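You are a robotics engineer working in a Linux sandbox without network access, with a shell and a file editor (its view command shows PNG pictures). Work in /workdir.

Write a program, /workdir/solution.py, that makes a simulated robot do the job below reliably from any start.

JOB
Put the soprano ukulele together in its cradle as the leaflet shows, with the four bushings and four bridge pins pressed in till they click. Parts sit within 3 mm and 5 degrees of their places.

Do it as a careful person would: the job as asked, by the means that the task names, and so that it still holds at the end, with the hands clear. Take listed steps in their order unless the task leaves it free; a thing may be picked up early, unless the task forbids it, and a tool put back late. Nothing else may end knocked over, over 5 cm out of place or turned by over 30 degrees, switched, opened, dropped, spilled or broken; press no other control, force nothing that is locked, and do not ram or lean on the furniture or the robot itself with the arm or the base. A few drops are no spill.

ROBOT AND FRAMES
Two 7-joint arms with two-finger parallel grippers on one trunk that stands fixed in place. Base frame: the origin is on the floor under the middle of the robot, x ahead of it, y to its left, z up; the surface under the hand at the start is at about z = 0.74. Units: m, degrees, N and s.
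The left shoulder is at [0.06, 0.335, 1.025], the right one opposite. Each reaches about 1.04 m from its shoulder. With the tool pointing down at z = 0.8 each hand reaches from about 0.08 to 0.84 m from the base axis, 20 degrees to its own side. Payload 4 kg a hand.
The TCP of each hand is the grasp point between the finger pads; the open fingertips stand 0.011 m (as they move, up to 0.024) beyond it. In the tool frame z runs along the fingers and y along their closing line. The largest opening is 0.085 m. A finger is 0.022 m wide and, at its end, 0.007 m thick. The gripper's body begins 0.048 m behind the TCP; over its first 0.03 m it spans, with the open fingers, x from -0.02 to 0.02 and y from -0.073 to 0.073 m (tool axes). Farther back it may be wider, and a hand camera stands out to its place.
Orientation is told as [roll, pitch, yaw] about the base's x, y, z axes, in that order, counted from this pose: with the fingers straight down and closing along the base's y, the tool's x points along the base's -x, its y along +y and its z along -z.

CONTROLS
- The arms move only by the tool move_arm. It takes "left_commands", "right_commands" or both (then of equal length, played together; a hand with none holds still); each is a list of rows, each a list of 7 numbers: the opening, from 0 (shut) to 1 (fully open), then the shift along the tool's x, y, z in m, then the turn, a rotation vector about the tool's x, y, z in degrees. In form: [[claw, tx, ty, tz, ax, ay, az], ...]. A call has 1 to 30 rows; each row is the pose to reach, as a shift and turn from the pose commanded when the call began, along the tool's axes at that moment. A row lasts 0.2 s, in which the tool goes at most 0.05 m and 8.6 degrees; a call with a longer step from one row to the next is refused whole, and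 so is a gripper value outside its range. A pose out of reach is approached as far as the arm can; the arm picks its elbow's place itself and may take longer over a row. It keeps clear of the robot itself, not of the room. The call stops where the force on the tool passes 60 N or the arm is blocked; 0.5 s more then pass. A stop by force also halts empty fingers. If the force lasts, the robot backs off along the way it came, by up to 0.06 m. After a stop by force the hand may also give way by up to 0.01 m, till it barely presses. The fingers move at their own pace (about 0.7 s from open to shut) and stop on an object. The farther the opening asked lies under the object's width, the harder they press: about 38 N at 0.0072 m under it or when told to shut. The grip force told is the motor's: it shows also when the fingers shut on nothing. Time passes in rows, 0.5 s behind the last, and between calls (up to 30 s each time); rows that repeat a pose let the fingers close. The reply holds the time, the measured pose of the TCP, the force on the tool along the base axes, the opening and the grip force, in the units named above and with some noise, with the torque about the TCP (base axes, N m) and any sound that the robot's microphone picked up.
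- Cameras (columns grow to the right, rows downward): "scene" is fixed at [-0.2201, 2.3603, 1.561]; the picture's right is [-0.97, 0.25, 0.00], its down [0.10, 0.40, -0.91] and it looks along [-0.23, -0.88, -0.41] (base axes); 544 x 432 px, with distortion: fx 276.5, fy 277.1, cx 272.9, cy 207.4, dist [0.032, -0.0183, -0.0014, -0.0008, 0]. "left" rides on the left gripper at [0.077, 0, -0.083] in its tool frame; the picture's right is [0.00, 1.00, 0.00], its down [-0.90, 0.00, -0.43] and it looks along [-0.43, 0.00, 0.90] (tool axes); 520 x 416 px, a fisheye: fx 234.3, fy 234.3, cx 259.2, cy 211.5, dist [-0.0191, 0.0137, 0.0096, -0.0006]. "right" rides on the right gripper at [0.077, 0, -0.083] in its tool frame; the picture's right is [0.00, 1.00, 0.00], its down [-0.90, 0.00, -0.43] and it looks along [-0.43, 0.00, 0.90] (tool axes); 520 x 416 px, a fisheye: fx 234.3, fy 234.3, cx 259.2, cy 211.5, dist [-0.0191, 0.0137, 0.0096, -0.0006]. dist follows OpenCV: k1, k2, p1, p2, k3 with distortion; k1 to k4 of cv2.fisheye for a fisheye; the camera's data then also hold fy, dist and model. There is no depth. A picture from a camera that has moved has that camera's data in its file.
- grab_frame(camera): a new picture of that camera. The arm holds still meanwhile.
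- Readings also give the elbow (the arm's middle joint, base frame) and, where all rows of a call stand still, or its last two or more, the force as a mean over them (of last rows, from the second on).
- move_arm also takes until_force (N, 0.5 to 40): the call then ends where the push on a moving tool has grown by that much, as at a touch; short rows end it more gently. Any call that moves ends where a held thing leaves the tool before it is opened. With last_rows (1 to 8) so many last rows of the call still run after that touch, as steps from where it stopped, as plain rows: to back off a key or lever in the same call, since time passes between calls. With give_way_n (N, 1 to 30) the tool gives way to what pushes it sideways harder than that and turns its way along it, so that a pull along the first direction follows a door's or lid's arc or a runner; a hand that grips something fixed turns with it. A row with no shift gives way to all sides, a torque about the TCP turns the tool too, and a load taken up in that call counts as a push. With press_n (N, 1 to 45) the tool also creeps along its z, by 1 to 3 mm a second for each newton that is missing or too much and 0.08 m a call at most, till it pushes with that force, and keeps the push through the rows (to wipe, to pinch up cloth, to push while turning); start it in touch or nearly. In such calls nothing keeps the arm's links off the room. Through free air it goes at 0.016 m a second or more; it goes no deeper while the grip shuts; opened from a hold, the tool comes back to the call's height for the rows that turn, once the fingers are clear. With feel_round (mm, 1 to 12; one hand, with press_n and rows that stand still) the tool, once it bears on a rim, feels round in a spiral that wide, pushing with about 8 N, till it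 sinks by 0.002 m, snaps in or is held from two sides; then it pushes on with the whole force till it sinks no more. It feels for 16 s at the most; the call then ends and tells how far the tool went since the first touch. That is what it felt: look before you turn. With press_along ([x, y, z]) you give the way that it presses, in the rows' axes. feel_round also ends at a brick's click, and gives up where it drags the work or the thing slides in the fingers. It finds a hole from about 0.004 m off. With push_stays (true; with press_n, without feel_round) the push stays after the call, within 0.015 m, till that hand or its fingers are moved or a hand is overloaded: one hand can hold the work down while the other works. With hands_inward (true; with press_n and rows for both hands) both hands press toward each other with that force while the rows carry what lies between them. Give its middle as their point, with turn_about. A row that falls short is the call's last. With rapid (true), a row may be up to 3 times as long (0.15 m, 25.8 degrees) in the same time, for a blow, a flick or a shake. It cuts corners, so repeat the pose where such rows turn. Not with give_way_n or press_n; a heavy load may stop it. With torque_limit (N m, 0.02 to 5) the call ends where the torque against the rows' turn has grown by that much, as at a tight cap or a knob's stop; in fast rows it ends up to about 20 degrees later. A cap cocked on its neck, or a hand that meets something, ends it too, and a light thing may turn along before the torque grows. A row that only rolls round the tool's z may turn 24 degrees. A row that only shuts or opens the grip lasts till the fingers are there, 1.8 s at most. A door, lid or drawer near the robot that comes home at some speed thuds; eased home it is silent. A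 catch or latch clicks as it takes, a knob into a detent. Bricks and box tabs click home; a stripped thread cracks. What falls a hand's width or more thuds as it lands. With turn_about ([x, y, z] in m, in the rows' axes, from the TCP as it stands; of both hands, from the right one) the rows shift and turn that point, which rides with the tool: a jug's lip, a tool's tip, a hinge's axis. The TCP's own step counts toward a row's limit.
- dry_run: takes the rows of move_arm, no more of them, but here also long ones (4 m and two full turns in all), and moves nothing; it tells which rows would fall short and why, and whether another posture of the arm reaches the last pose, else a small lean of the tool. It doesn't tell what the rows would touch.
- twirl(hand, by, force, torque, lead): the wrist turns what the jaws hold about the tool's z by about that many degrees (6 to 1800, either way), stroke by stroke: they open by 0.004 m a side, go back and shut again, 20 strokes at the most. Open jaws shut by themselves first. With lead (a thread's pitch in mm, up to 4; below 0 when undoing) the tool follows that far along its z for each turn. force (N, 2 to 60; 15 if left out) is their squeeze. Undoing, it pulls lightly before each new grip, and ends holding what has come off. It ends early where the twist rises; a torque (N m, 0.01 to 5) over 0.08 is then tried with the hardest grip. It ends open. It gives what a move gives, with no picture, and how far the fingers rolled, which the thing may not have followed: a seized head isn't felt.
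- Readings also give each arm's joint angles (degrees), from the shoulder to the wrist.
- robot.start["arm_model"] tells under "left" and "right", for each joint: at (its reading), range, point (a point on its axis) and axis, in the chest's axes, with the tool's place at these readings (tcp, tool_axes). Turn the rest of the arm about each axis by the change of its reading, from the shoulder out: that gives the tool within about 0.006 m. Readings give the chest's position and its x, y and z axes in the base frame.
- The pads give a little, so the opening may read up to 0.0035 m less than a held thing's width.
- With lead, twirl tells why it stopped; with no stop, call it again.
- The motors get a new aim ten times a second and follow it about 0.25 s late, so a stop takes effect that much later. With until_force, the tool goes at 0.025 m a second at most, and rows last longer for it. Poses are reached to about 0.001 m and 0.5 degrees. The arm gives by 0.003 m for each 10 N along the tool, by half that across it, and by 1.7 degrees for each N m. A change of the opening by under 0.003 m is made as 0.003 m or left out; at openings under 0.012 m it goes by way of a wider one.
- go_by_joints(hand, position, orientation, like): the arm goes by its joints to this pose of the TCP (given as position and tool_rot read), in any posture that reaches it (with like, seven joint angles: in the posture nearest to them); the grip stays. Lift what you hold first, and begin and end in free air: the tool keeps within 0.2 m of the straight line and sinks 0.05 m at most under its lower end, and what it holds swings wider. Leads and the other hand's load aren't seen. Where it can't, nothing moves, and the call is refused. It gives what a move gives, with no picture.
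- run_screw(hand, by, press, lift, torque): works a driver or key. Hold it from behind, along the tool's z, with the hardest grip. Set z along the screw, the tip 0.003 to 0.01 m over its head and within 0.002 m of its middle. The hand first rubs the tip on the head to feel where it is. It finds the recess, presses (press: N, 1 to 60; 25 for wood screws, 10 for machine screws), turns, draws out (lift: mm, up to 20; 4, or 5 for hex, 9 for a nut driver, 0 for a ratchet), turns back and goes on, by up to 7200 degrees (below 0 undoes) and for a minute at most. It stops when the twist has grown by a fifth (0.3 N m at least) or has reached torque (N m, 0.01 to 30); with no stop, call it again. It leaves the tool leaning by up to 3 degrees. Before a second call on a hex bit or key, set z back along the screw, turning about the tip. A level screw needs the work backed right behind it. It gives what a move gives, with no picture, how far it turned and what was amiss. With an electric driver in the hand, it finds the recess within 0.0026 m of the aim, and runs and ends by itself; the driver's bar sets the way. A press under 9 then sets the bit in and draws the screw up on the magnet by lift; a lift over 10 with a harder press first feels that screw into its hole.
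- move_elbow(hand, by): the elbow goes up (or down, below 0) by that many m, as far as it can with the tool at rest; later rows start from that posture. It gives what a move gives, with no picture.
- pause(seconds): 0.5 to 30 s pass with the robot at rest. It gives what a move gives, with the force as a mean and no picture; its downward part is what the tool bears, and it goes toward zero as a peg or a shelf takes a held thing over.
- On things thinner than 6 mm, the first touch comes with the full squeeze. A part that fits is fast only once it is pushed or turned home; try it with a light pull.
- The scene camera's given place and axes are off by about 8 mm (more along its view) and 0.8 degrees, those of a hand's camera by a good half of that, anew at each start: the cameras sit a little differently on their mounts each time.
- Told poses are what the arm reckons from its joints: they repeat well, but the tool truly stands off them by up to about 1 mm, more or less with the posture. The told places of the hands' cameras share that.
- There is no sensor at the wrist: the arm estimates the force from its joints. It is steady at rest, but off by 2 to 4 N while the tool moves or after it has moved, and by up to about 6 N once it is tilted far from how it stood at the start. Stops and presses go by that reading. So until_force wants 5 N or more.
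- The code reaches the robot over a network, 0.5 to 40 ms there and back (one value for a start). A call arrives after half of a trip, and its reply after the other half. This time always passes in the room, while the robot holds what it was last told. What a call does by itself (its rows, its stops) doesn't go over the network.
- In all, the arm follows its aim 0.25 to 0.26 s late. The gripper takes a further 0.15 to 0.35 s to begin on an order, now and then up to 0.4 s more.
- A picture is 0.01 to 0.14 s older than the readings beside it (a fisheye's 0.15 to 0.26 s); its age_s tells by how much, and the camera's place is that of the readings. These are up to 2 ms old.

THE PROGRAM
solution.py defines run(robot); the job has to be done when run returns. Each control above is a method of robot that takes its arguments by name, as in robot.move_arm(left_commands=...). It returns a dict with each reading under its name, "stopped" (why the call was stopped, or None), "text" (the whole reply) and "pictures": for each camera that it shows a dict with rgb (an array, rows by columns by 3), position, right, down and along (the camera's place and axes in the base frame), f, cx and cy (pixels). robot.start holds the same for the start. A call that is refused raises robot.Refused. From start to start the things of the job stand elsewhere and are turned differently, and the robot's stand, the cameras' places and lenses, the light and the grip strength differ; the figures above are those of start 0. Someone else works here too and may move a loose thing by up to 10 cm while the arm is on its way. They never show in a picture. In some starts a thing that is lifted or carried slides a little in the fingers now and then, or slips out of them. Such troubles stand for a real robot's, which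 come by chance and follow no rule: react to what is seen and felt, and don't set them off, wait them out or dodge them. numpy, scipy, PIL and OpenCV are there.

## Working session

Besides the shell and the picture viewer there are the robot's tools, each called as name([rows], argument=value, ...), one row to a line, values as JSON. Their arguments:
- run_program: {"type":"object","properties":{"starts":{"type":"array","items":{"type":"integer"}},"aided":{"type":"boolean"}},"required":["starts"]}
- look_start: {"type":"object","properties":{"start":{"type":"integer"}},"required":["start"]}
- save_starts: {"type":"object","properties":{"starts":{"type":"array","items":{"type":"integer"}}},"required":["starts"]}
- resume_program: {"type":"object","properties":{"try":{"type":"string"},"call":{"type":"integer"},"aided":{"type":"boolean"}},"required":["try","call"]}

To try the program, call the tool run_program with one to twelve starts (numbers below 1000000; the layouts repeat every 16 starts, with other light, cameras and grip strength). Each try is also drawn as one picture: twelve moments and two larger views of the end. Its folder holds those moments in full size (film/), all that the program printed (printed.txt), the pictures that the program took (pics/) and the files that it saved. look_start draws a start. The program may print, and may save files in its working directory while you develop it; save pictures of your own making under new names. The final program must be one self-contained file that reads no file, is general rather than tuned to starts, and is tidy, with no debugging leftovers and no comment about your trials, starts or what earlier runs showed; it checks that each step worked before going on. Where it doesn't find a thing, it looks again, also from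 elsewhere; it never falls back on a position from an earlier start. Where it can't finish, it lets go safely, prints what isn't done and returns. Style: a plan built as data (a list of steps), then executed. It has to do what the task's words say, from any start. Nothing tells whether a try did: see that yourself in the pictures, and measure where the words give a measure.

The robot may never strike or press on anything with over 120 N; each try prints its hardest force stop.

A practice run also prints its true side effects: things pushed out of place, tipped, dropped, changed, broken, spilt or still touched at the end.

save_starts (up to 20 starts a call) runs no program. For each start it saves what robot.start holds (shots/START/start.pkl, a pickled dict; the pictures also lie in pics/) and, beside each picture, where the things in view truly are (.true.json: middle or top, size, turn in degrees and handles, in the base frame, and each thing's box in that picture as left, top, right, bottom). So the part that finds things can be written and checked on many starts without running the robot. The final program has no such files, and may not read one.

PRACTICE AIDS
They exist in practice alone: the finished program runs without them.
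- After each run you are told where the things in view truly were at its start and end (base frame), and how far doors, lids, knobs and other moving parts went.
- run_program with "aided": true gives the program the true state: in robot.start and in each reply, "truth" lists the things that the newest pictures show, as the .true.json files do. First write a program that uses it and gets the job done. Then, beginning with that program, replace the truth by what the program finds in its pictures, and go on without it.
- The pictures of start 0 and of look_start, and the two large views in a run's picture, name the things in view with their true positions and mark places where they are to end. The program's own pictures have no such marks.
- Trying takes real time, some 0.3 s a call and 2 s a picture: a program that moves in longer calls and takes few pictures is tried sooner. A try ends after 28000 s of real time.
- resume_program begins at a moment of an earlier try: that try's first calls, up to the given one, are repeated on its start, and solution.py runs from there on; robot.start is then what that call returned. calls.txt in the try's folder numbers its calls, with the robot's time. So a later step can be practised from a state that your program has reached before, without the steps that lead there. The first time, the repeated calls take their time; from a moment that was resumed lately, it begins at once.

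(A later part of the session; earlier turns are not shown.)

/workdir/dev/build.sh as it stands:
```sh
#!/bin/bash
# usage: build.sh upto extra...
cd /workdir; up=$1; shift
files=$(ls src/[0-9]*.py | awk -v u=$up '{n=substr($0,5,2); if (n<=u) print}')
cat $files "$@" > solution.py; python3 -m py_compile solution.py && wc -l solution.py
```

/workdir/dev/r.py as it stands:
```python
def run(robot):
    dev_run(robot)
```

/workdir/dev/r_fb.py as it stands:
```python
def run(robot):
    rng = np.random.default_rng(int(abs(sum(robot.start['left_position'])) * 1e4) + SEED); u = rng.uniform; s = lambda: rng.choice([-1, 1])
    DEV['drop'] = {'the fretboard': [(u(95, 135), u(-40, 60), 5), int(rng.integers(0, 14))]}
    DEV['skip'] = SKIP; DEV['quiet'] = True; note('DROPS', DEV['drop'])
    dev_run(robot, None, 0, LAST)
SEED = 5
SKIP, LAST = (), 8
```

run_program(starts=[21,6], aided=true)

```text
start 21: the program ran to its end; ended at 385 s after 199 calls; force stops 0; side effects: none; picture: runs/054_start21/film.png
truly, at the start (base frame, m): ukulele neck middle [0.801, -0.106, 0.77], turned 90.0 degrees; fretboard middle [0.785, 0.22, 0.765], turned -90.0 degrees; bone nut middle [0.775, -0.265, 0.766], turned -90.0 degrees; bridge middle [0.77, 0.4, 0.765], turned -90.0 degrees; bone saddle middle [0.61, 0.36, 0.766], turned -90.0 degrees; tuner bushing middle [0.58, -0.23, 0.764], turned -90.0 degrees; tuner bushing middle [0.61, -0.275, 0.764], turned -90.0 degrees; tuner bushing middle [0.64, -0.23, 0.764], turned -90.0 degrees; tuner bushing middle [0.67, -0.275, 0.764], turned -90.0 degrees; soprano ukulele body middle [0.633, 0.205, 0.784], turned -90.0 degrees; ukulele workboard middle [0.685, 0.07, 0.767], turned -90.0 degrees
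truly, at the end (base frame, m): ukulele neck middle [0.632, -0.042, 0.794], turned -90.0 degrees; fretboard middle [0.632, 0.02, 0.81], turned -90.0 degrees; bone nut middle [0.775, -0.265, 0.766], turned -90.0 degrees; bridge middle [0.77, 0.4, 0.765], turned -90.0 degrees; tuner bushing middle [0.58, -0.23, 0.764], turned -90.0 degrees; tuner bushing middle [0.61, -0.275, 0.764], turned -90.0 degrees; tuner bushing middle [0.64, -0.23, 0.764], turned -90.0 degrees; tuner bushing middle [0.67, -0.275, 0.764], turned -90.0 degrees; ukulele workboard middle [0.685, 0.07, 0.767], turned -90.0 degrees; soprano ukulele body middle [0.633, 0.204, 0.784], turned -91.0 degrees; pedalboard middle [0.575, 0.07, 0.617], turned -90.0 degrees; ukulele leaflet middle [0.97, 0.07, 0.873], turned -90.0 degrees; teal t-shirt middle [0.658, -0.581, 0.772], its own corners (two of the hem, then the upper outer ends) [[0.579, -0.585, 0.741], [0.651, -0.577, 0.741], [0.707, -0.679, 0.741], [0.603, -0.504, 0.741]], the middle of its top edge [0.742, -0.603, 0.745], 20% lying open; care kit box middle [0.575, 0.117, 0.449], turned 180.0 degrees; care kit box back wall middle [0.575, 0.016, 0.449], turned to -0.0 degrees (shut 90.0, open 0.0); packing board middle [0.575, 0.07, 0.441], turned -90.0 degrees
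truly, parts that move: care kit box front wall turns from 90 (shut) to 0 (open) degrees: -0 at the start, -0 to -0 on the way, -0 at the end; care kit box inner wall turns from 90 (shut) to 0 (open) degrees: 0 at the start, 0 to 0 on the way, 0 at the end; care kit box right lid wing turns from 90 (shut) to 0 (open) degrees: 0 at the start, 0 to 0 on the way, 0 at the end; care kit box lid turns from 90 (shut) to 0 (open) degrees: 0 at the start, 0 to 0 on the way, 0 at the end; care kit box right back ear turns from 90 (shut) to 0 (open) degrees: 0 at the start, 0 to 0 on the way, 0 at the end; care kit box back wall turns from 90 (shut) to 0 (open) degrees: -0 at the start, -0 to -0 on the way, -0 at the end; care kit box right side turns from 90 (shut) to 0 (open) degrees: 0 at the start, 0 to 0 on the way, 0 at the end

start 6: the program ran to its end; ended at 354 s after 198 calls; force stops 0; side effects: none; picture: runs/054_start6/film.png
truly, at the start (base frame, m): ukulele neck middle [0.728, -0.225, 0.779], turned -90.0 degrees; fretboard middle [0.735, 0.071, 0.765], turned -90.0 degrees; bone nut middle [0.725, -0.415, 0.766], turned -90.0 degrees; bridge middle [0.72, 0.25, 0.765], turned -90.0 degrees; bone saddle middle [0.56, 0.21, 0.766], turned -90.0 degrees; bridge pin middle [0.463, 0.205, 0.743], turned 139.0 degrees; bridge pin middle [0.444, 0.234, 0.743], turned -148.0 degrees; tuner bushing middle [0.53, -0.38, 0.764], turned -90.0 degrees; tuner bushing middle [0.56, -0.425, 0.764], turned -90.0 degrees; tuner bushing middle [0.59, -0.38, 0.764], turned -90.0 degrees; tuner bushing middle [0.62, -0.425, 0.764], turned -90.0 degrees; soprano ukulele body middle [0.583, 0.055, 0.784], turned -90.0 degrees; ukulele workboard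 middle [0.635, -0.08, 0.767], turned -90.0 degrees
truly, at the end (base frame, m): ukulele neck middle [0.583, -0.19, 0.794], turned -90.0 degrees; fretboard middle [0.583, -0.128, 0.81], turned -90.0 degrees; bone nut middle [0.725, -0.415, 0.766], turned -90.0 degrees; bridge middle [0.72, 0.25, 0.765], turned -90.0 degrees; tuner bushing middle [0.53, -0.38, 0.764], turned -90.0 degrees; tuner bushing middle [0.56, -0.425, 0.764], turned -90.0 degrees; tuner bushing middle [0.59, -0.38, 0.764], turned -90.0 degrees; tuner bushing middle [0.62, -0.425, 0.764], turned -90.0 degrees; ukulele workboard middle [0.635, -0.08, 0.767], turned -90.0 degrees; soprano ukulele body middle [0.583, 0.055, 0.784], turned -90.0 degrees; ukulele leaflet middle [0.903, -0.082, 0.873], turned -91.0 degrees; teal t-shirt middle [0.608, -0.73, 0.772], its own corners (two of the hem, then the upper outer ends) [[0.529, -0.735, 0.741], [0.601, -0.726, 0.741], [0.658, -0.829, 0.741], [0.554, -0.654, 0.741]], the middle of its top edge [0.692, -0.753, 0.745], 20% lying open; packing board middle [0.525, -0.08, 0.441], turned -90.0 degrees
```

```bash
cd /workdir; for s in 21 6; do sed -n '/step 7/,$p' runs/054_start$s/notes.txt | grep -v "examine\|free\|poised" | cut -c1-170 | head -40; done
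```

```text
  66  110.2 ==== step 7 fit the neck real 74
  73  139.8 BELIEF neck [ 168. -267.  -38.] yaw -180 sure 0.83 truth ((168, -267, -38), (180, 4)) #17
  76  145.1 grip 37.20 0.98 True [ 165.02 -287.61  -14.6     0.45  -13.62   90.21]
  81  157.0 hold neck [ 0.01  1.81 -0.12  2.48  0.47 -0.78] [0.82] #18
  85  160.9 hold neck [ 0.04  1.87 -0.07  2.19  0.6  -0.73] [0.88] #19
  85  160.9 base body [-0.   -0.41 -0.34  0.01  0.    0.01] [1.   0.25] #19
  90  171.6 lowered 0.00 0.00 0.00 4.17 [-0.3 -0.1  2.3] [-1.29 -0.85 -3.9   0.27  0.45 -0.32]
  99  179.6 base body [-0.98 -1.27  0.02  0.01 -0.02 -0.54] [1. 1.] #21
  99  179.6 inspect neck [0.19 0.28 1.33 0.55 0.58 0.27] [0.89 0.97] #21
  99  179.6 misfit 0.77 0.11 0.84
  99  179.6 ==== step 8 fit the fretboard real 113
 106  196.9 grip 39.90 0.29 True [150.38  65.66 -23.    -5.49  -0.5   90.15]
 115  220.3 passed 41.10 [ 0.9 -3.5 -2.6] [1.  0.6 4.1] [ 0.67 -0.03  3.45 -0.22  0.21 -0.08]
 136  263.0 forms [(0, np.float64(0.54), np.float64(0.25)), (1, np.float64(0.99), np.float64(0.99))]
 136  263.0 SEARCH ['fretboard1 [-209. -312.  -66.] yaw 180 sure 0.77'] truth {(-209, -314, -66): (180, 180)} #23 views 2 real 7
 143  278.6 forms [(0, np.float64(0.53), np.float64(0.24)), (1, np.float64(0.95), np.float64(0.95))]
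 143  278.6 BELIEF fretboard1 [-209. -313.  -66.] yaw 180 sure 0.77 truth ((-209, -314, -66), (180, 180)) #25
 146  283.9 grip 39.90 0.19 True [-209.25 -317.06  -45.41   -0.18   -0.12  -90.31]
 156  311.6 passed 41.70 [ 1.8 -3.6 -1.9] [ 2.4 -1.3  3.4] [ 0.27  0.26  3.26 -0.04  0.01 -0.  ]
 178  353.9 forms [(0, np.float64(0.84), np.float64(1.54)), (1, np.float64(0.78), np.float64(0.78))]
 178  353.9 BELIEF fretboard [-200. -310.  -66.] yaw 180 sure 0.77 truth ((-200, -311, -66), (180, 0)) #27
 181  359.4 grip 39.90 0.64 True [-200.03 -314.49  -45.05   -0.14   -0.07  -90.07]
 186  371.3 hold fretboard [-0.31 -0.09 -0.07 -0.09  0.04 -0.29] [0.74] #28
 189  374.2 hold fretboard [-0.31 -0.13 -0.07 -0.01  0.04 -0.26] [0.74] #29
 189  374.2 base neck [ 0.82  1.03 -0.86  0.01  0.    0.15] [0.79 0.61] #29
 191  378.0 lowered 0.00 0.00 0.00 0.86 [-1.7 -1.1  5.6] [ 0.13 -0.24 -0.86  0.13 -0.19 -0.23]
 199  384.9 base neck [ 0.02 -0.37 -0.01  0.    0.    0.23] [0.76 0.63] #31
 199  384.9 inspect fretboard [ 0.63  0.16 -0.18  0.37  0.12  0.02] [0.61 0.61] #31
 199  384.9 misfit 0.61 0.50 0.39
  65   98.9 ==== step 7 fit the neck real 64
  74  122.7 grip 38.00 -0.83 True [ 145.26 -203.31   -5.49    0.15    0.22  -90.04]
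  78  127.9 hold neck [-0.15  0.08  0.55  0.11  0.42  0.09] [0.98] #18
  83  132.6 hold neck [-0.21  0.12  0.33 -0.17  0.33  0.11] [0.97] #19
  83  132.6 base body [ 0.03  0.15 -0.06  0.    0.   -0.01] [1.   0.75] #19
  88  143.5 lowered 0.00 0.00 0.00 0.41 [ 0.6 -1.5  3.5] [ 0.31  0.12 -0.41  0.08  0.17  0.1 ]
  97  151.3 base body [-0.41  0.02  0.19 -0.08  0.   -0.24] [1. 1.] #21
  97  151.3 inspect neck [0.54 0.56 1.   0.46 0.94 0.17] [0.93 0.95] #21
  97  151.3 misfit 0.97 -0.02 1.06
  97  151.3 ==== step 8 fit the fretboard real 92
 104  168.0 grip 39.90 1.13 True [151.32  64.45 -21.77  -2.99   1.25  90.08]
 113  190.1 passed 41.60 [ 0.  -3.4  1.9] [ 0.8  3.1 -0.7] [-0.01  0.36  3.   -0.09  0.21 -0.19]
 134  232.7 forms [(0, np.float64(0.54), np.float64(0.24)), (1, np.float64(0.99), np.float64(0.99))]
 134  232.7 SEARCH ['fretboard1 [-159. -162.  -67.] yaw -180 sure 0.73'] truth {(-160, -161, -66): (180, 180)} #23 views 2 real 7
 141  248.2 forms [(0, np.float64(0.54), np.float64(0.24)), (1, np.float64(0.99), np.float64(0.99))]
 141  248.2 BELIEF fretboard1 [-159. -162.  -66.] yaw -180 sure 0.73 truth ((-160, -161, -66), (180, 180)) #25
 144  253.5 grip 39.90 0.21 True [-159.43 -166.22  -45.75   -0.19   -0.15  -89.87]
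 154  280.4 passed 41.60 [ 2.5 -2.5  2.6] [ 1.5  3.4 -0.2] [-0.98 -0.27  2.91 -0.03 -0.02  0.02]
 176  323.3 forms [(0, np.float64(0.84), np.float64(1.52)), (1, np.float64(0.77), np.float64(0.77))]
 176  323.3 BELIEF fretboard [-149. -159.  -66.] yaw 179 sure 0.73 truth ((-150, -158, -66), (179, 0)) #27
 179  328.6 grip 39.90 0.08 True [-149.05 -163.64  -45.22   -0.06   -0.05  -90.79]
 184  339.5 hold fretboard [-0.27 -0.08  0.15 -0.11  0.02 -0.19] [0.71] #28
 187  342.4 hold fretboard [-0.27 -0.13  0.17 -0.09 -0.   -0.15] [0.72] #29
 187  342.4 base neck [ 0.98 -0.18 -0.93  0.01  0.01  0.07] [0.82 0.49] #29
 190  347.1 lowered 0.00 0.00 0.00 0.14 [1.1 0.9 4.6] [ 0.19 -0.14 -0.14  0.03 -0.07  0.07]
 198  353.8 base neck [-0.47 -0.04  0.   -0.   -0.    0.2 ] [0.56 0.53] #31
 198  353.8 inspect fretboard [ 0.54 -0.15  0.11  0.04 -0.41 -0.12] [0.6  0.64] #31
 198  353.8 misfit 0.79 0.19 0.43
```

View /workdir/runs/054_start21/film.png

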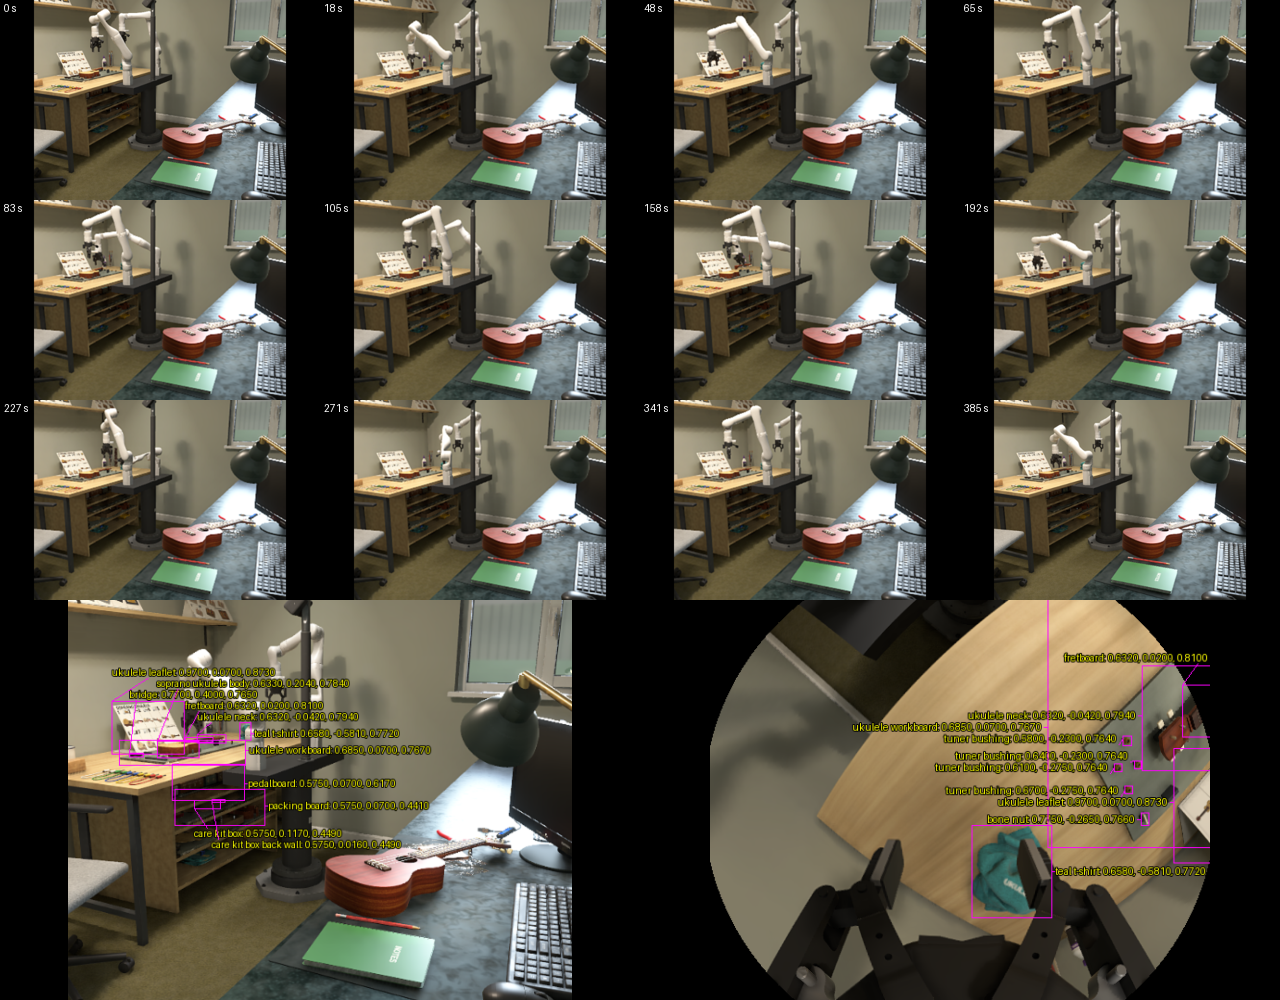

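```bash
cd /workdir; dev/build.sh 90 dev/harness.py dev/r_fb.py
```

```text
2331 solution.py
```

run_program(starts=[19,21,1,13,23,2,3,4], aided=true)

```text
start 19: the program ran to its end; ended at 428 s after 242 calls; force stops 0; side effects: none; picture: runs/055_start19/film.png
truly, at the start (base frame, m): ukulele neck middle [0.728, -0.175, 0.779], turned -90.0 degrees; fretboard middle [0.735, 0.121, 0.765], turned -90.0 degrees; bone nut middle [0.725, -0.365, 0.766], turned -90.0 degrees; bridge middle [0.72, 0.3, 0.765], turned -90.0 degrees; bone saddle middle [0.56, 0.26, 0.766], turned -90.0 degrees; bridge pin middle [0.455, 0.364, 0.743], turned 66.0 degrees; tuner bushing middle [0.53, -0.33, 0.764], turned -90.0 degrees; tuner bushing middle [0.56, -0.375, 0.764], turned -90.0 degrees; tuner bushing middle [0.59, -0.33, 0.764], turned -90.0 degrees; tuner bushing middle [0.62, -0.375, 0.764], turned -90.0 degrees; soprano ukulele body middle [0.583, 0.105, 0.784], turned -90.0 degrees; ukulele workboard middle [0.635, -0.03, 0.767], turned -90.0 degrees
truly, at the end (base frame, m): ukulele neck middle [0.583, -0.14, 0.794], turned -90.0 degrees; fretboard middle [0.583, -0.078, 0.81], turned -91.0 degrees; bone nut middle [0.725, -0.365, 0.766], turned -90.0 degrees; bridge middle [0.72, 0.3, 0.765], turned -90.0 degrees; bridge pin middle [0.583, 0.4, 0.743], turned 62.0 degrees; bridge pin middle [0.455, 0.364, 0.743], turned 66.0 degrees; tuner bushing middle [0.53, -0.33, 0.764], turned -90.0 degrees; tuner bushing middle [0.56, -0.375, 0.764], turned -90.0 degrees; tuner bushing middle [0.59, -0.33, 0.764], turned -90.0 degrees; tuner bushing middle [0.62, -0.375, 0.764], turned -90.0 degrees; ukulele workboard middle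 [0.635, -0.03, 0.767], turned -90.0 degrees; soprano ukulele body middle [0.583, 0.105, 0.784], turned -90.0 degrees; ukulele leaflet middle [0.913, 0.041, 0.873], turned -90.0 degrees; teal t-shirt middle [0.608, -0.68, 0.772], its own corners (two of the hem, then the upper outer ends) [[0.529, -0.685, 0.741], [0.601, -0.676, 0.741], [0.658, -0.779, 0.741], [0.554, -0.604, 0.741]], the middle of its top edge [0.692, -0.703, 0.745], 20% lying open

start 21: the program ran to its end; ended at 432 s after 242 calls; force stops 0; side effects: none; picture: runs/055_start21/film.png
truly, at the start (base frame, m): ukulele neck middle [0.801, -0.106, 0.77], turned 90.0 degrees; fretboard middle [0.785, 0.22, 0.765], turned -90.0 degrees; bone nut middle [0.775, -0.265, 0.766], turned -90.0 degrees; bridge middle [0.77, 0.4, 0.765], turned -90.0 degrees; bone saddle middle [0.61, 0.36, 0.766], turned -90.0 degrees; tuner bushing middle [0.58, -0.23, 0.764], turned -90.0 degrees; tuner bushing middle [0.61, -0.275, 0.764], turned -90.0 degrees; tuner bushing middle [0.64, -0.23, 0.764], turned -90.0 degrees; tuner bushing middle [0.67, -0.275, 0.764], turned -90.0 degrees; soprano ukulele body middle [0.633, 0.205, 0.784], turned -90.0 degrees; ukulele workboard middle [0.685, 0.07, 0.767], turned -90.0 degrees
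truly, at the end (base frame, m): ukulele neck middle [0.631, -0.043, 0.794], turned -90.0 degrees; fretboard middle [0.632, 0.019, 0.81], turned -90.0 degrees; bone nut middle [0.775, -0.265, 0.766], turned -90.0 degrees; bridge middle [0.77, 0.4, 0.765], turned -90.0 degrees; tuner bushing middle [0.58, -0.23, 0.764], turned -90.0 degrees; tuner bushing middle [0.61, -0.275, 0.764], turned -90.0 degrees; tuner bushing middle [0.64, -0.23, 0.764], turned -90.0 degrees; tuner bushing middle [0.67, -0.275, 0.764], turned -90.0 degrees; ukulele workboard middle [0.685, 0.07, 0.767], turned -90.0 degrees; soprano ukulele body middle [0.633, 0.202, 0.784], turned -91.0 degrees; pedalboard middle [0.575, 0.07, 0.617], turned -90.0 degrees; ukulele leaflet middle [0.97, 0.07, 0.873], turned -90.0 degrees; teal t-shirt middle [0.658, -0.581, 0.772], its own corners (two of the hem, then the upper outer ends) [[0.579, -0.585, 0.741], [0.651, -0.577, 0.741], [0.707, -0.679, 0.741], [0.603, -0.504, 0.741]], the middle of its top edge [0.742, -0.603, 0.745], 20% lying open; care kit box middle [0.575, 0.117, 0.449], turned 180.0 degrees; care kit box back wall middle [0.575, 0.016, 0.449], turned to -0.0 degrees (shut 90.0, open 0.0); packing board middle [0.575, 0.07, 0.441], turned -90.0 degrees
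truly, parts that move: care kit box front wall turns from 90 (shut) to 0 (open) degrees: -0 at the start, -0 to -0 on the way, -0 at the end; care kit box inner wall turns from 90 (shut) to 0 (open) degrees: 0 at the start, 0 to 0 on the way, 0 at the end; care kit box back wall turns from 90 (shut) to 0 (open) degrees: -0 at the start, -0 to -0 on the way, -0 at the end; care kit box right front ear turns from 90 (shut) to 0 (open) degrees: -0 at the start, -0 to -0 on the way, -0 at the end; care kit box right side turns from 90 (shut) to 0 (open) degrees: 0 at the start, 0 to 0 on the way, 0 at the end; care kit box right back ear turns from 90 (shut) to 0 (open) degrees: 0 at the start, 0 to 0 on the way, 0 at the end; care kit box right lid wing turns from 90 (shut) to 0 (open) degrees: 0 at the start, 0 to 0 on the way, 0 at the end; care kit box lid turns from 90 (shut) to 0 (open) degrees: 0 at the start, 0 to 0 on the way, 0 at the end

start 1: the program ran to its end; ended at 916 s after 655 calls; force stops 0; side effects: none; picture: runs/055_start1/film.png
truly, at the start (base frame, m): ukulele neck middle [0.778, -0.226, 0.779], turned -90.0 degrees; fretboard middle [0.785, 0.07, 0.765], turned -90.0 degrees; bone nut middle [0.775, -0.415, 0.766], turned -90.0 degrees; bridge middle [0.77, 0.25, 0.765], turned -90.0 degrees; bone saddle middle [0.61, 0.21, 0.766], turned -90.0 degrees; bridge pin middle [0.504, 0.289, 0.743], turned 54.0 degrees; bridge pin middle [0.51, 0.244, 0.743], turned 180.0 degrees; bridge pin middle [0.612, 0.285, 0.756], turned 142.0 degrees; tuner bushing middle [0.58, -0.38, 0.764], turned -90.0 degrees; tuner bushing middle [0.61, -0.425, 0.764], turned -90.0 degrees; tuner bushing middle [0.64, -0.38, 0.764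], turned -90.0 degrees; soprano ukulele body middle [0.633, 0.055, 0.784], turned -90.0 degrees; ukulele workboard middle [0.685, -0.08, 0.767], turned -90.0 degrees
truly, at the end (base frame, m): ukulele neck middle [0.632, -0.19, 0.794], turned -90.0 degrees; fretboard middle [0.632, -0.128, 0.81], turned -90.0 degrees; bone nut middle [0.775, -0.415, 0.766], turned -90.0 degrees; tuner bushing middle [0.58, -0.38, 0.764], turned -90.0 degrees; tuner bushing middle [0.61, -0.425, 0.764], turned -90.0 degrees; tuner bushing middle [0.64, -0.38, 0.764], turned -90.0 degrees; tuner bushing middle [0.67, -0.425, 0.764], turned -90.0 degrees; ukulele workboard middle [0.685, -0.08, 0.767], turned -90.0 degrees; soprano ukulele body middle [0.633, 0.055, 0.784], turned -90.0 degrees; ukulele leaflet middle [0.969, -0.088, 0.873], turned -90.0 degrees; teal t-shirt middle [0.658, -0.731, 0.772], its own corners (two of the hem, then the upper outer ends) [[0.579, -0.735, 0.741], [0.651, -0.727, 0.741], [0.707, -0.829, 0.741], [0.603, -0.654, 0.741]], the middle of its top edge [0.742, -0.753, 0.745], 20% lying open

start 13: the program ran to its end; ended at 1505 s after 1316 calls; force stops 0; side effects: none; picture: runs/055_start13/film.png
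truly, at the start (base frame, m): ukulele neck middle [0.778, -0.225, 0.779], turned -90.0 degrees; fretboard middle [0.785, 0.071, 0.765], turned -90.0 degrees; bone nut middle [0.775, -0.415, 0.766], turned -90.0 degrees; bridge middle [0.77, 0.25, 0.765], turned -90.0 degrees; bone saddle middle [0.61, 0.21, 0.766], turned -90.0 degrees; bridge pin middle [0.559, 0.307, 0.743], turned 84.0 degrees; bridge pin middle [0.556, 0.247, 0.756], turned 176.0 degrees; bridge pin middle [0.511, 0.179, 0.743], turned 128.0 degrees; tuner bushing middle [0.58, -0.38, 0.764], turned -90.0 degrees; tuner bushing middle [0.61, -0.425, 0.764], turned -90.0 degrees; tuner bushing middle [0.64, -0.38, 0.764], turned -90.0 degrees; tuner bushing middle [0.67, -0.425, 0.764], turned -90.0 degrees; soprano ukulele body middle [0.633, 0.055, 0.784], turned -90.0 degrees; ukulele workboard middle [0.685, -0.08, 0.767], turned -90.0 degrees
truly, at the end (base frame, m): ukulele neck middle [0.633, -0.19, 0.794], turned -90.0 degrees; fretboard middle [0.633, -0.127, 0.81], turned -90.0 degrees; bone nut middle [0.775, -0.415, 0.766], turned -90.0 degrees; bridge middle [0.77, 0.25, 0.765], turned -90.0 degrees; bridge pin middle [0.511, 0.179, 0.743], turned 128.0 degrees; tuner bushing middle [0.58, -0.38, 0.764], turned -90.0 degrees; tuner bushing middle [0.61, -0.425, 0.764], turned -90.0 degrees; tuner bushing middle [0.64, -0.38, 0.764], turned -90.0 degrees; tuner bushing middle [0.67, -0.425, 0.764], turned -90.0 degrees; ukulele workboard middle [0.685, -0.08, 0.767], turned -90.0 degrees; soprano ukulele body middle [0.633, 0.056, 0.784], turned -90.0 degrees; pedalboard middle [0.575, -0.08, 0.617], turned -90.0 degrees; ukulele leaflet middle [0.952, -0.044, 0.873], turned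 -91.0 degrees; care kit box middle [0.575, -0.033, 0.449], turned -180.0 degrees; packing board middle [0.575, -0.08, 0.441], turned -90.0 degrees; teal t-shirt middle [0.658, -0.73, 0.772], its own corners (two of the hem, then the upper outer ends) [[0.579, -0.735, 0.741], [0.651, -0.726, 0.741], [0.708, -0.829, 0.741], [0.604, -0.654, 0.741]], the middle of its top edge [0.742, -0.753, 0.745], 20% lying open
truly, parts that move: care kit box inner wall turns from 90 (shut) to 0 (open) degrees: 0 at the start, 0 to 0 on the way, 0 at the end; care kit box front wall turns from 90 (shut) to 0 (open) degrees: -0 at the start, -0 to -0 on the way, -0 at the end; care kit box right front ear turns from 90 (shut) to 0 (open) degrees: -0 at the start, -0 to -0 on the way, -0 at the end; care kit box right side turns from 90 (shut) to 0 (open) degrees: 0 at the start, 0 to 0 on the way, 0 at the end; care kit box right back ear turns from 90 (shut) to 0 (open) degrees: 0 at the start, 0 to 0 on the way, 0 at the end

start 23: the program ran to its end; ended at 475 s after 270 calls; force stops 0; side effects: none; picture: runs/055_start23/film.png
truly, at the start (base frame, m): ukulele neck middle [0.695, -0.096, 0.77], turned -173.0 degrees; fretboard middle [0.785, 0.17, 0.765], turned -90.0 degrees; bone nut middle [0.775, -0.315, 0.766], turned -90.0 degrees; bridge middle [0.77, 0.35, 0.765], turned -90.0 degrees; bone saddle middle [0.61, 0.31, 0.766], turned -90.0 degrees; bridge pin middle [0.492, 0.274, 0.743], turned 135.0 degrees; bridge pin middle [0.69, 0.391, 0.756], turned 180.0 degrees; tuner bushing middle [0.58, -0.28, 0.764], turned -90.0 degrees; tuner bushing middle [0.61, -0.325, 0.764], turned -90.0 degrees; tuner bushing middle [0.64,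 -0.28, 0.764], turned -90.0 degrees; tuner bushing middle [0.67, -0.325, 0.764], turned -90.0 degrees; soprano ukulele body middle [0.633, 0.155, 0.784], turned -90.0 degrees; ukulele workboard middle [0.685, 0.02, 0.767], turned -90.0 degrees
truly, at the end (base frame, m): ukulele neck middle [0.633, -0.09, 0.794], turned -90.0 degrees; fretboard middle [0.634, -0.028, 0.81], turned -90.0 degrees; bone nut middle [0.775, -0.315, 0.766], turned -90.0 degrees; bridge middle [0.77, 0.35, 0.765], turned -90.0 degrees; tuner bushing middle [0.58, -0.28, 0.764], turned -90.0 degrees; tuner bushing middle [0.61, -0.325, 0.764], turned -90.0 degrees; tuner bushing middle [0.64, -0.28, 0.764], turned -90.0 degrees; tuner bushing middle [0.67, -0.325, 0.764], turned -90.0 degrees; ukulele workboard middle [0.685, 0.02, 0.767], turned -90.0 degrees; soprano ukulele body middle [0.633, 0.155, 0.784], turned -90.0 degrees; ukulele leaflet middle [0.97, 0.02, 0.873], turned -90.0 degrees; teal t-shirt middle [0.658, -0.631, 0.772], its own corners (two of the hem, then the upper outer ends) [[0.579, -0.635, 0.741], [0.651, -0.627, 0.741], [0.707, -0.729, 0.741], [0.603, -0.554, 0.741]], the middle of its top edge [0.742, -0.653, 0.745], 20% lying open

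start 2: the program ran to its end; ended at 392 s after 239 calls; force stops 0; side effects: none; picture: runs/055_start2/film.png
truly, at the start (base frame, m): ukulele neck middle [0.705, -0.191, 0.77], turned -1.0 degrees; fretboard middle [0.785, 0.121, 0.765], turned -90.0 degrees; bone nut middle [0.775, -0.365, 0.766], turned -90.0 degrees; bridge middle [0.77, 0.3, 0.765], turned -90.0 degrees; bone saddle middle [0.61, 0.26, 0.766], turned -90.0 degrees; bridge pin middle [0.512, 0.256, 0.743], turned -19.0 degrees; soprano ukulele body middle [0.633, 0.105, 0.784], turned -90.0 degrees
truly, at the end (base frame, m): ukulele neck middle [0.633, -0.14, 0.794], turned -90.0 degrees; fretboard middle [0.633, -0.078, 0.81], turned -90.0 degrees; bone nut middle [0.775, -0.365, 0.766], turned -90.0 degrees; tuner bushing middle [0.58, -0.33, 0.764], turned -90.0 degrees; tuner bushing middle [0.61, -0.375, 0.764], turned -90.0 degrees; tuner bushing middle [0.64, -0.33, 0.764], turned -90.0 degrees; tuner bushing middle [0.67, -0.375, 0.764], turned -90.0 degrees; ukulele workboard middle [0.685, -0.03, 0.767], turned -90.0 degrees; soprano ukulele body middle [0.633, 0.105, 0.784], turned -90.0 degrees; ukulele leaflet middle [0.968, -0.012, 0.873], turned -89.0 degrees; teal t-shirt middle [0.658, -0.68, 0.772], its own corners (two of the hem, then the upper outer ends) [[0.579, -0.685, 0.741], [0.651, -0.676, 0.741], [0.708, -0.779, 0.741], [0.604, -0.604, 0.741]], the middle of its top edge [0.742, -0.703, 0.745], 20% lying open

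start 3: the program ran to its end; ended at 361 s after 219 calls; force stops 0; side effects: none; picture: runs/055_start3/film.png
truly, at the start (base frame, m): ukulele neck middle [0.728, -0.175, 0.779], turned -90.0 degrees; fretboard middle [0.735, 0.121, 0.765], turned -90.0 degrees; bone nut middle [0.725, -0.365, 0.766], turned -90.0 degrees; bridge middle [0.72, 0.3, 0.765], turned -90.0 degrees; bone saddle middle [0.56, 0.26, 0.766], turned -90.0 degrees; tuner bushing middle [0.53, -0.33, 0.764], turned -90.0 degrees; tuner bushing middle [0.56, -0.375, 0.764], turned -90.0 degrees; soprano ukulele body middle [0.583, 0.105, 0.784], turned -90.0 degrees
truly, at the end (base frame, m): ukulele neck middle [0.583, -0.14, 0.794], turned -90.0 degrees; fretboard middle [0.583, -0.078, 0.81], turned -90.0 degrees; bone nut middle [0.725, -0.365, 0.766], turned -90.0 degrees; bridge middle [0.72, 0.3, 0.765], turned -90.0 degrees; tuner bushing middle [0.53, -0.33, 0.764], turned -90.0 degrees; tuner bushing middle [0.56, -0.375, 0.764], turned -90.0 degrees; tuner bushing middle [0.59, -0.33, 0.764], turned -90.0 degrees; tuner bushing middle [0.62, -0.375, 0.764], turned -90.0 degrees; ukulele workboard middle [0.635, -0.03, 0.767], turned -90.0 degrees; soprano ukulele body middle [0.583, 0.106, 0.784], turned -90.0 degrees; ukulele leaflet middle [0.913, 0.041, 0.873], turned -90.0 degrees; teal t-shirt middle [0.608, -0.68, 0.772], its own corners (two of the hem, then the upper outer ends) [[0.529, -0.685, 0.741], [0.601, -0.676, 0.741], [0.658, -0.779, 0.741], [0.554, -0.604, 0.741]], the middle of its top edge [0.692, -0.703, 0.745], 20% lying open; packing board middle [0.525, -0.03, 0.441], turned -90.0 degrees

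start 4: the program ran to its end; ended at 342 s after 207 calls; force stops 0; side effects: none; picture: runs/055_start4/film.png
truly, at the start (base frame, m): ukulele neck middle [0.728, -0.176, 0.779], turned -90.0 degrees; fretboard middle [0.735, 0.12, 0.765], turned -90.0 degrees; bone nut middle [0.725, -0.365, 0.766], turned -90.0 degrees; bridge middle [0.72, 0.3, 0.765], turned -90.0 degrees; bone saddle middle [0.56, 0.26, 0.766], turned -90.0 degrees; bridge pin middle [0.475, 0.353, 0.743], turned 153.0 degrees; bridge pin middle [0.467, 0.324, 0.743], turned -135.0 degrees; bridge pin middle [0.524, 0.397, 0.743], turned -168.0 degrees; tuner bushing middle [0.53, -0.33, 0.764], turned -90.0 degrees; tuner bushing middle [0.56, -0.375, 0.764], turned -90.0 degrees; tuner bushing middle [0.59, -0.33, 0.764], turned -90.0 degrees; tuner bushing middle [0.62, -0.375, 0.764], turned -90.0 degrees; soprano ukulele body middle [0.583, 0.105, 0.784], turned -90.0 degrees; ukulele workboard middle [0.635, -0.03, 0.767], turned -90.0 degrees
truly, at the end (base frame, m): ukulele neck middle [0.583, -0.14, 0.794], turned -90.0 degrees; fretboard middle [0.583, -0.078, 0.81], turned -90.0 degrees; bone nut middle [0.725, -0.365, 0.766], turned -90.0 degrees; bridge middle [0.72, 0.3, 0.765], turned -90.0 degrees; tuner bushing middle [0.53, -0.33, 0.764], turned -90.0 degrees; tuner bushing middle [0.56, -0.375, 0.764], turned -90.0 degrees; tuner bushing middle [0.59, -0.33, 0.764], turned -90.0 degrees; tuner bushing middle [0.62, -0.375, 0.764], turned -90.0 degrees; ukulele workboard middle [0.635, -0.03, 0.767], turned -90.0 degrees; soprano ukulele body middle [0.583, 0.105, 0.784], turned -90.0 degrees; ukulele leaflet middle [0.905, -0.023,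 0.873], turned -92.0 degrees; teal t-shirt middle [0.608, -0.681, 0.772], its own corners (two of the hem, then the upper outer ends) [[0.529, -0.685, 0.741], [0.601, -0.677, 0.741], [0.657, -0.779, 0.741], [0.553, -0.604, 0.741]], the middle of its top edge [0.692, -0.703, 0.745], 20% lying open
```

```bash
cd /workdir && wc -l src/* && ls runs | tail -12 && cat dev/dig.py && cat dev/go.sh
```

```text
    95 src/10_geometry.py
   307 src/20_vision.py
   130 src/30_shapes.py
   211 src/33_kit.py
   242 src/35_search.py
   260 src/40_hand.py
   169 src/50_bench.py
   682 src/60_work.py
    56 src/90_run.py
  2152 total
053_start21
053_start6
054_start21
054_start6
055_start1
055_start13
055_start19
055_start2
055_start21
055_start23
055_start3
055_start4
"""dig.py RUN STEP [N]: compact story of a step"""
import sys,re,glob
for f in sorted(glob.glob('runs/%s*/notes.txt'%sys.argv[1])):
    steps=[int(s) for s in sys.argv[2].split(',')]; N=int(sys.argv[3]) if len(sys.argv)>3 else 14; step=-1; out=[]
    for l in open(f):
        g=re.search(r'==== step (\d+)',l)
        if g: step=int(g.group(1))
        if step not in steps: continue
        n,t,r=l[:4].strip(),l[5:11],re.sub(r'\s+',' ',l[12:]).strip().replace('[ ','[').replace('. ',' ').replace('.]',']')
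        if r.startswith(('SEARCH','STOCK','BELIEF')):
            r=re.sub(r' views.*','',r).replace('SEARCH','S').replace('BELIEF','B').replace("'",'')
            if r.count('): (')>2 and '[]' not in r:
                import numpy as np
                b=np.array([float(x) for x in re.search(r'\[(-?\d+) (-?\d+) (-?\d+)\]',r).groups()]); T=eval(r[r.index('{'):r.index('}')+1]); k=min(T,key=lambda k:np.linalg.norm(k-b))
                r=r[:r.index('{')]+str((k,T[k]))+r[r.index('}')+1:]
            if r.startswith('B') and out and out[-1].startswith('B') and r[:25]==out[-1][:25]: continue
            out.append(r[:150])
        elif r.startswith('PRINT'): out.append('! '+r.split(':',1)[-1][:40])
        elif r.startswith(('grip','drag ')): out.append(n+' '+re.sub(r'(\.\d)\d',r'\1',r))
        elif r.startswith('> stopped') and 'touch' not in r and 'push' not in r: out.append(r[:70])
        elif r.startswith(('RECOV','====')): out.append(r[:22])
    print('##',f.split('/')[1],len(out)); print('\n'.join('  '+o for o in out[:N]))
#!/bin/bash
# usage: go.sh [run first [last [DEV]]]
cd /workdir
if [ -z "$1" ]; then printf 'def run(robot):\n    dev_run(robot)\n' > dev/r.py
else R=$(ls -d runs/$1* | head -1); [ -d runs/$1 ] && R=runs/$1; R=$(basename $R)
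printf 'def run(robot):\n    DEV.update(%s)\n    dev_run(robot, "%s", %d, %d)\n' "${4:-dict()}" $R $2 ${3:-99} > dev/r.py
python3 -c "import pickle;print('$R', 'call', pickle.load(open('runs/$R/state_%02d.pkl'%$2,'rb'))['call'])"; fi
dev/build.sh 90 dev/harness.py dev/r.py
```

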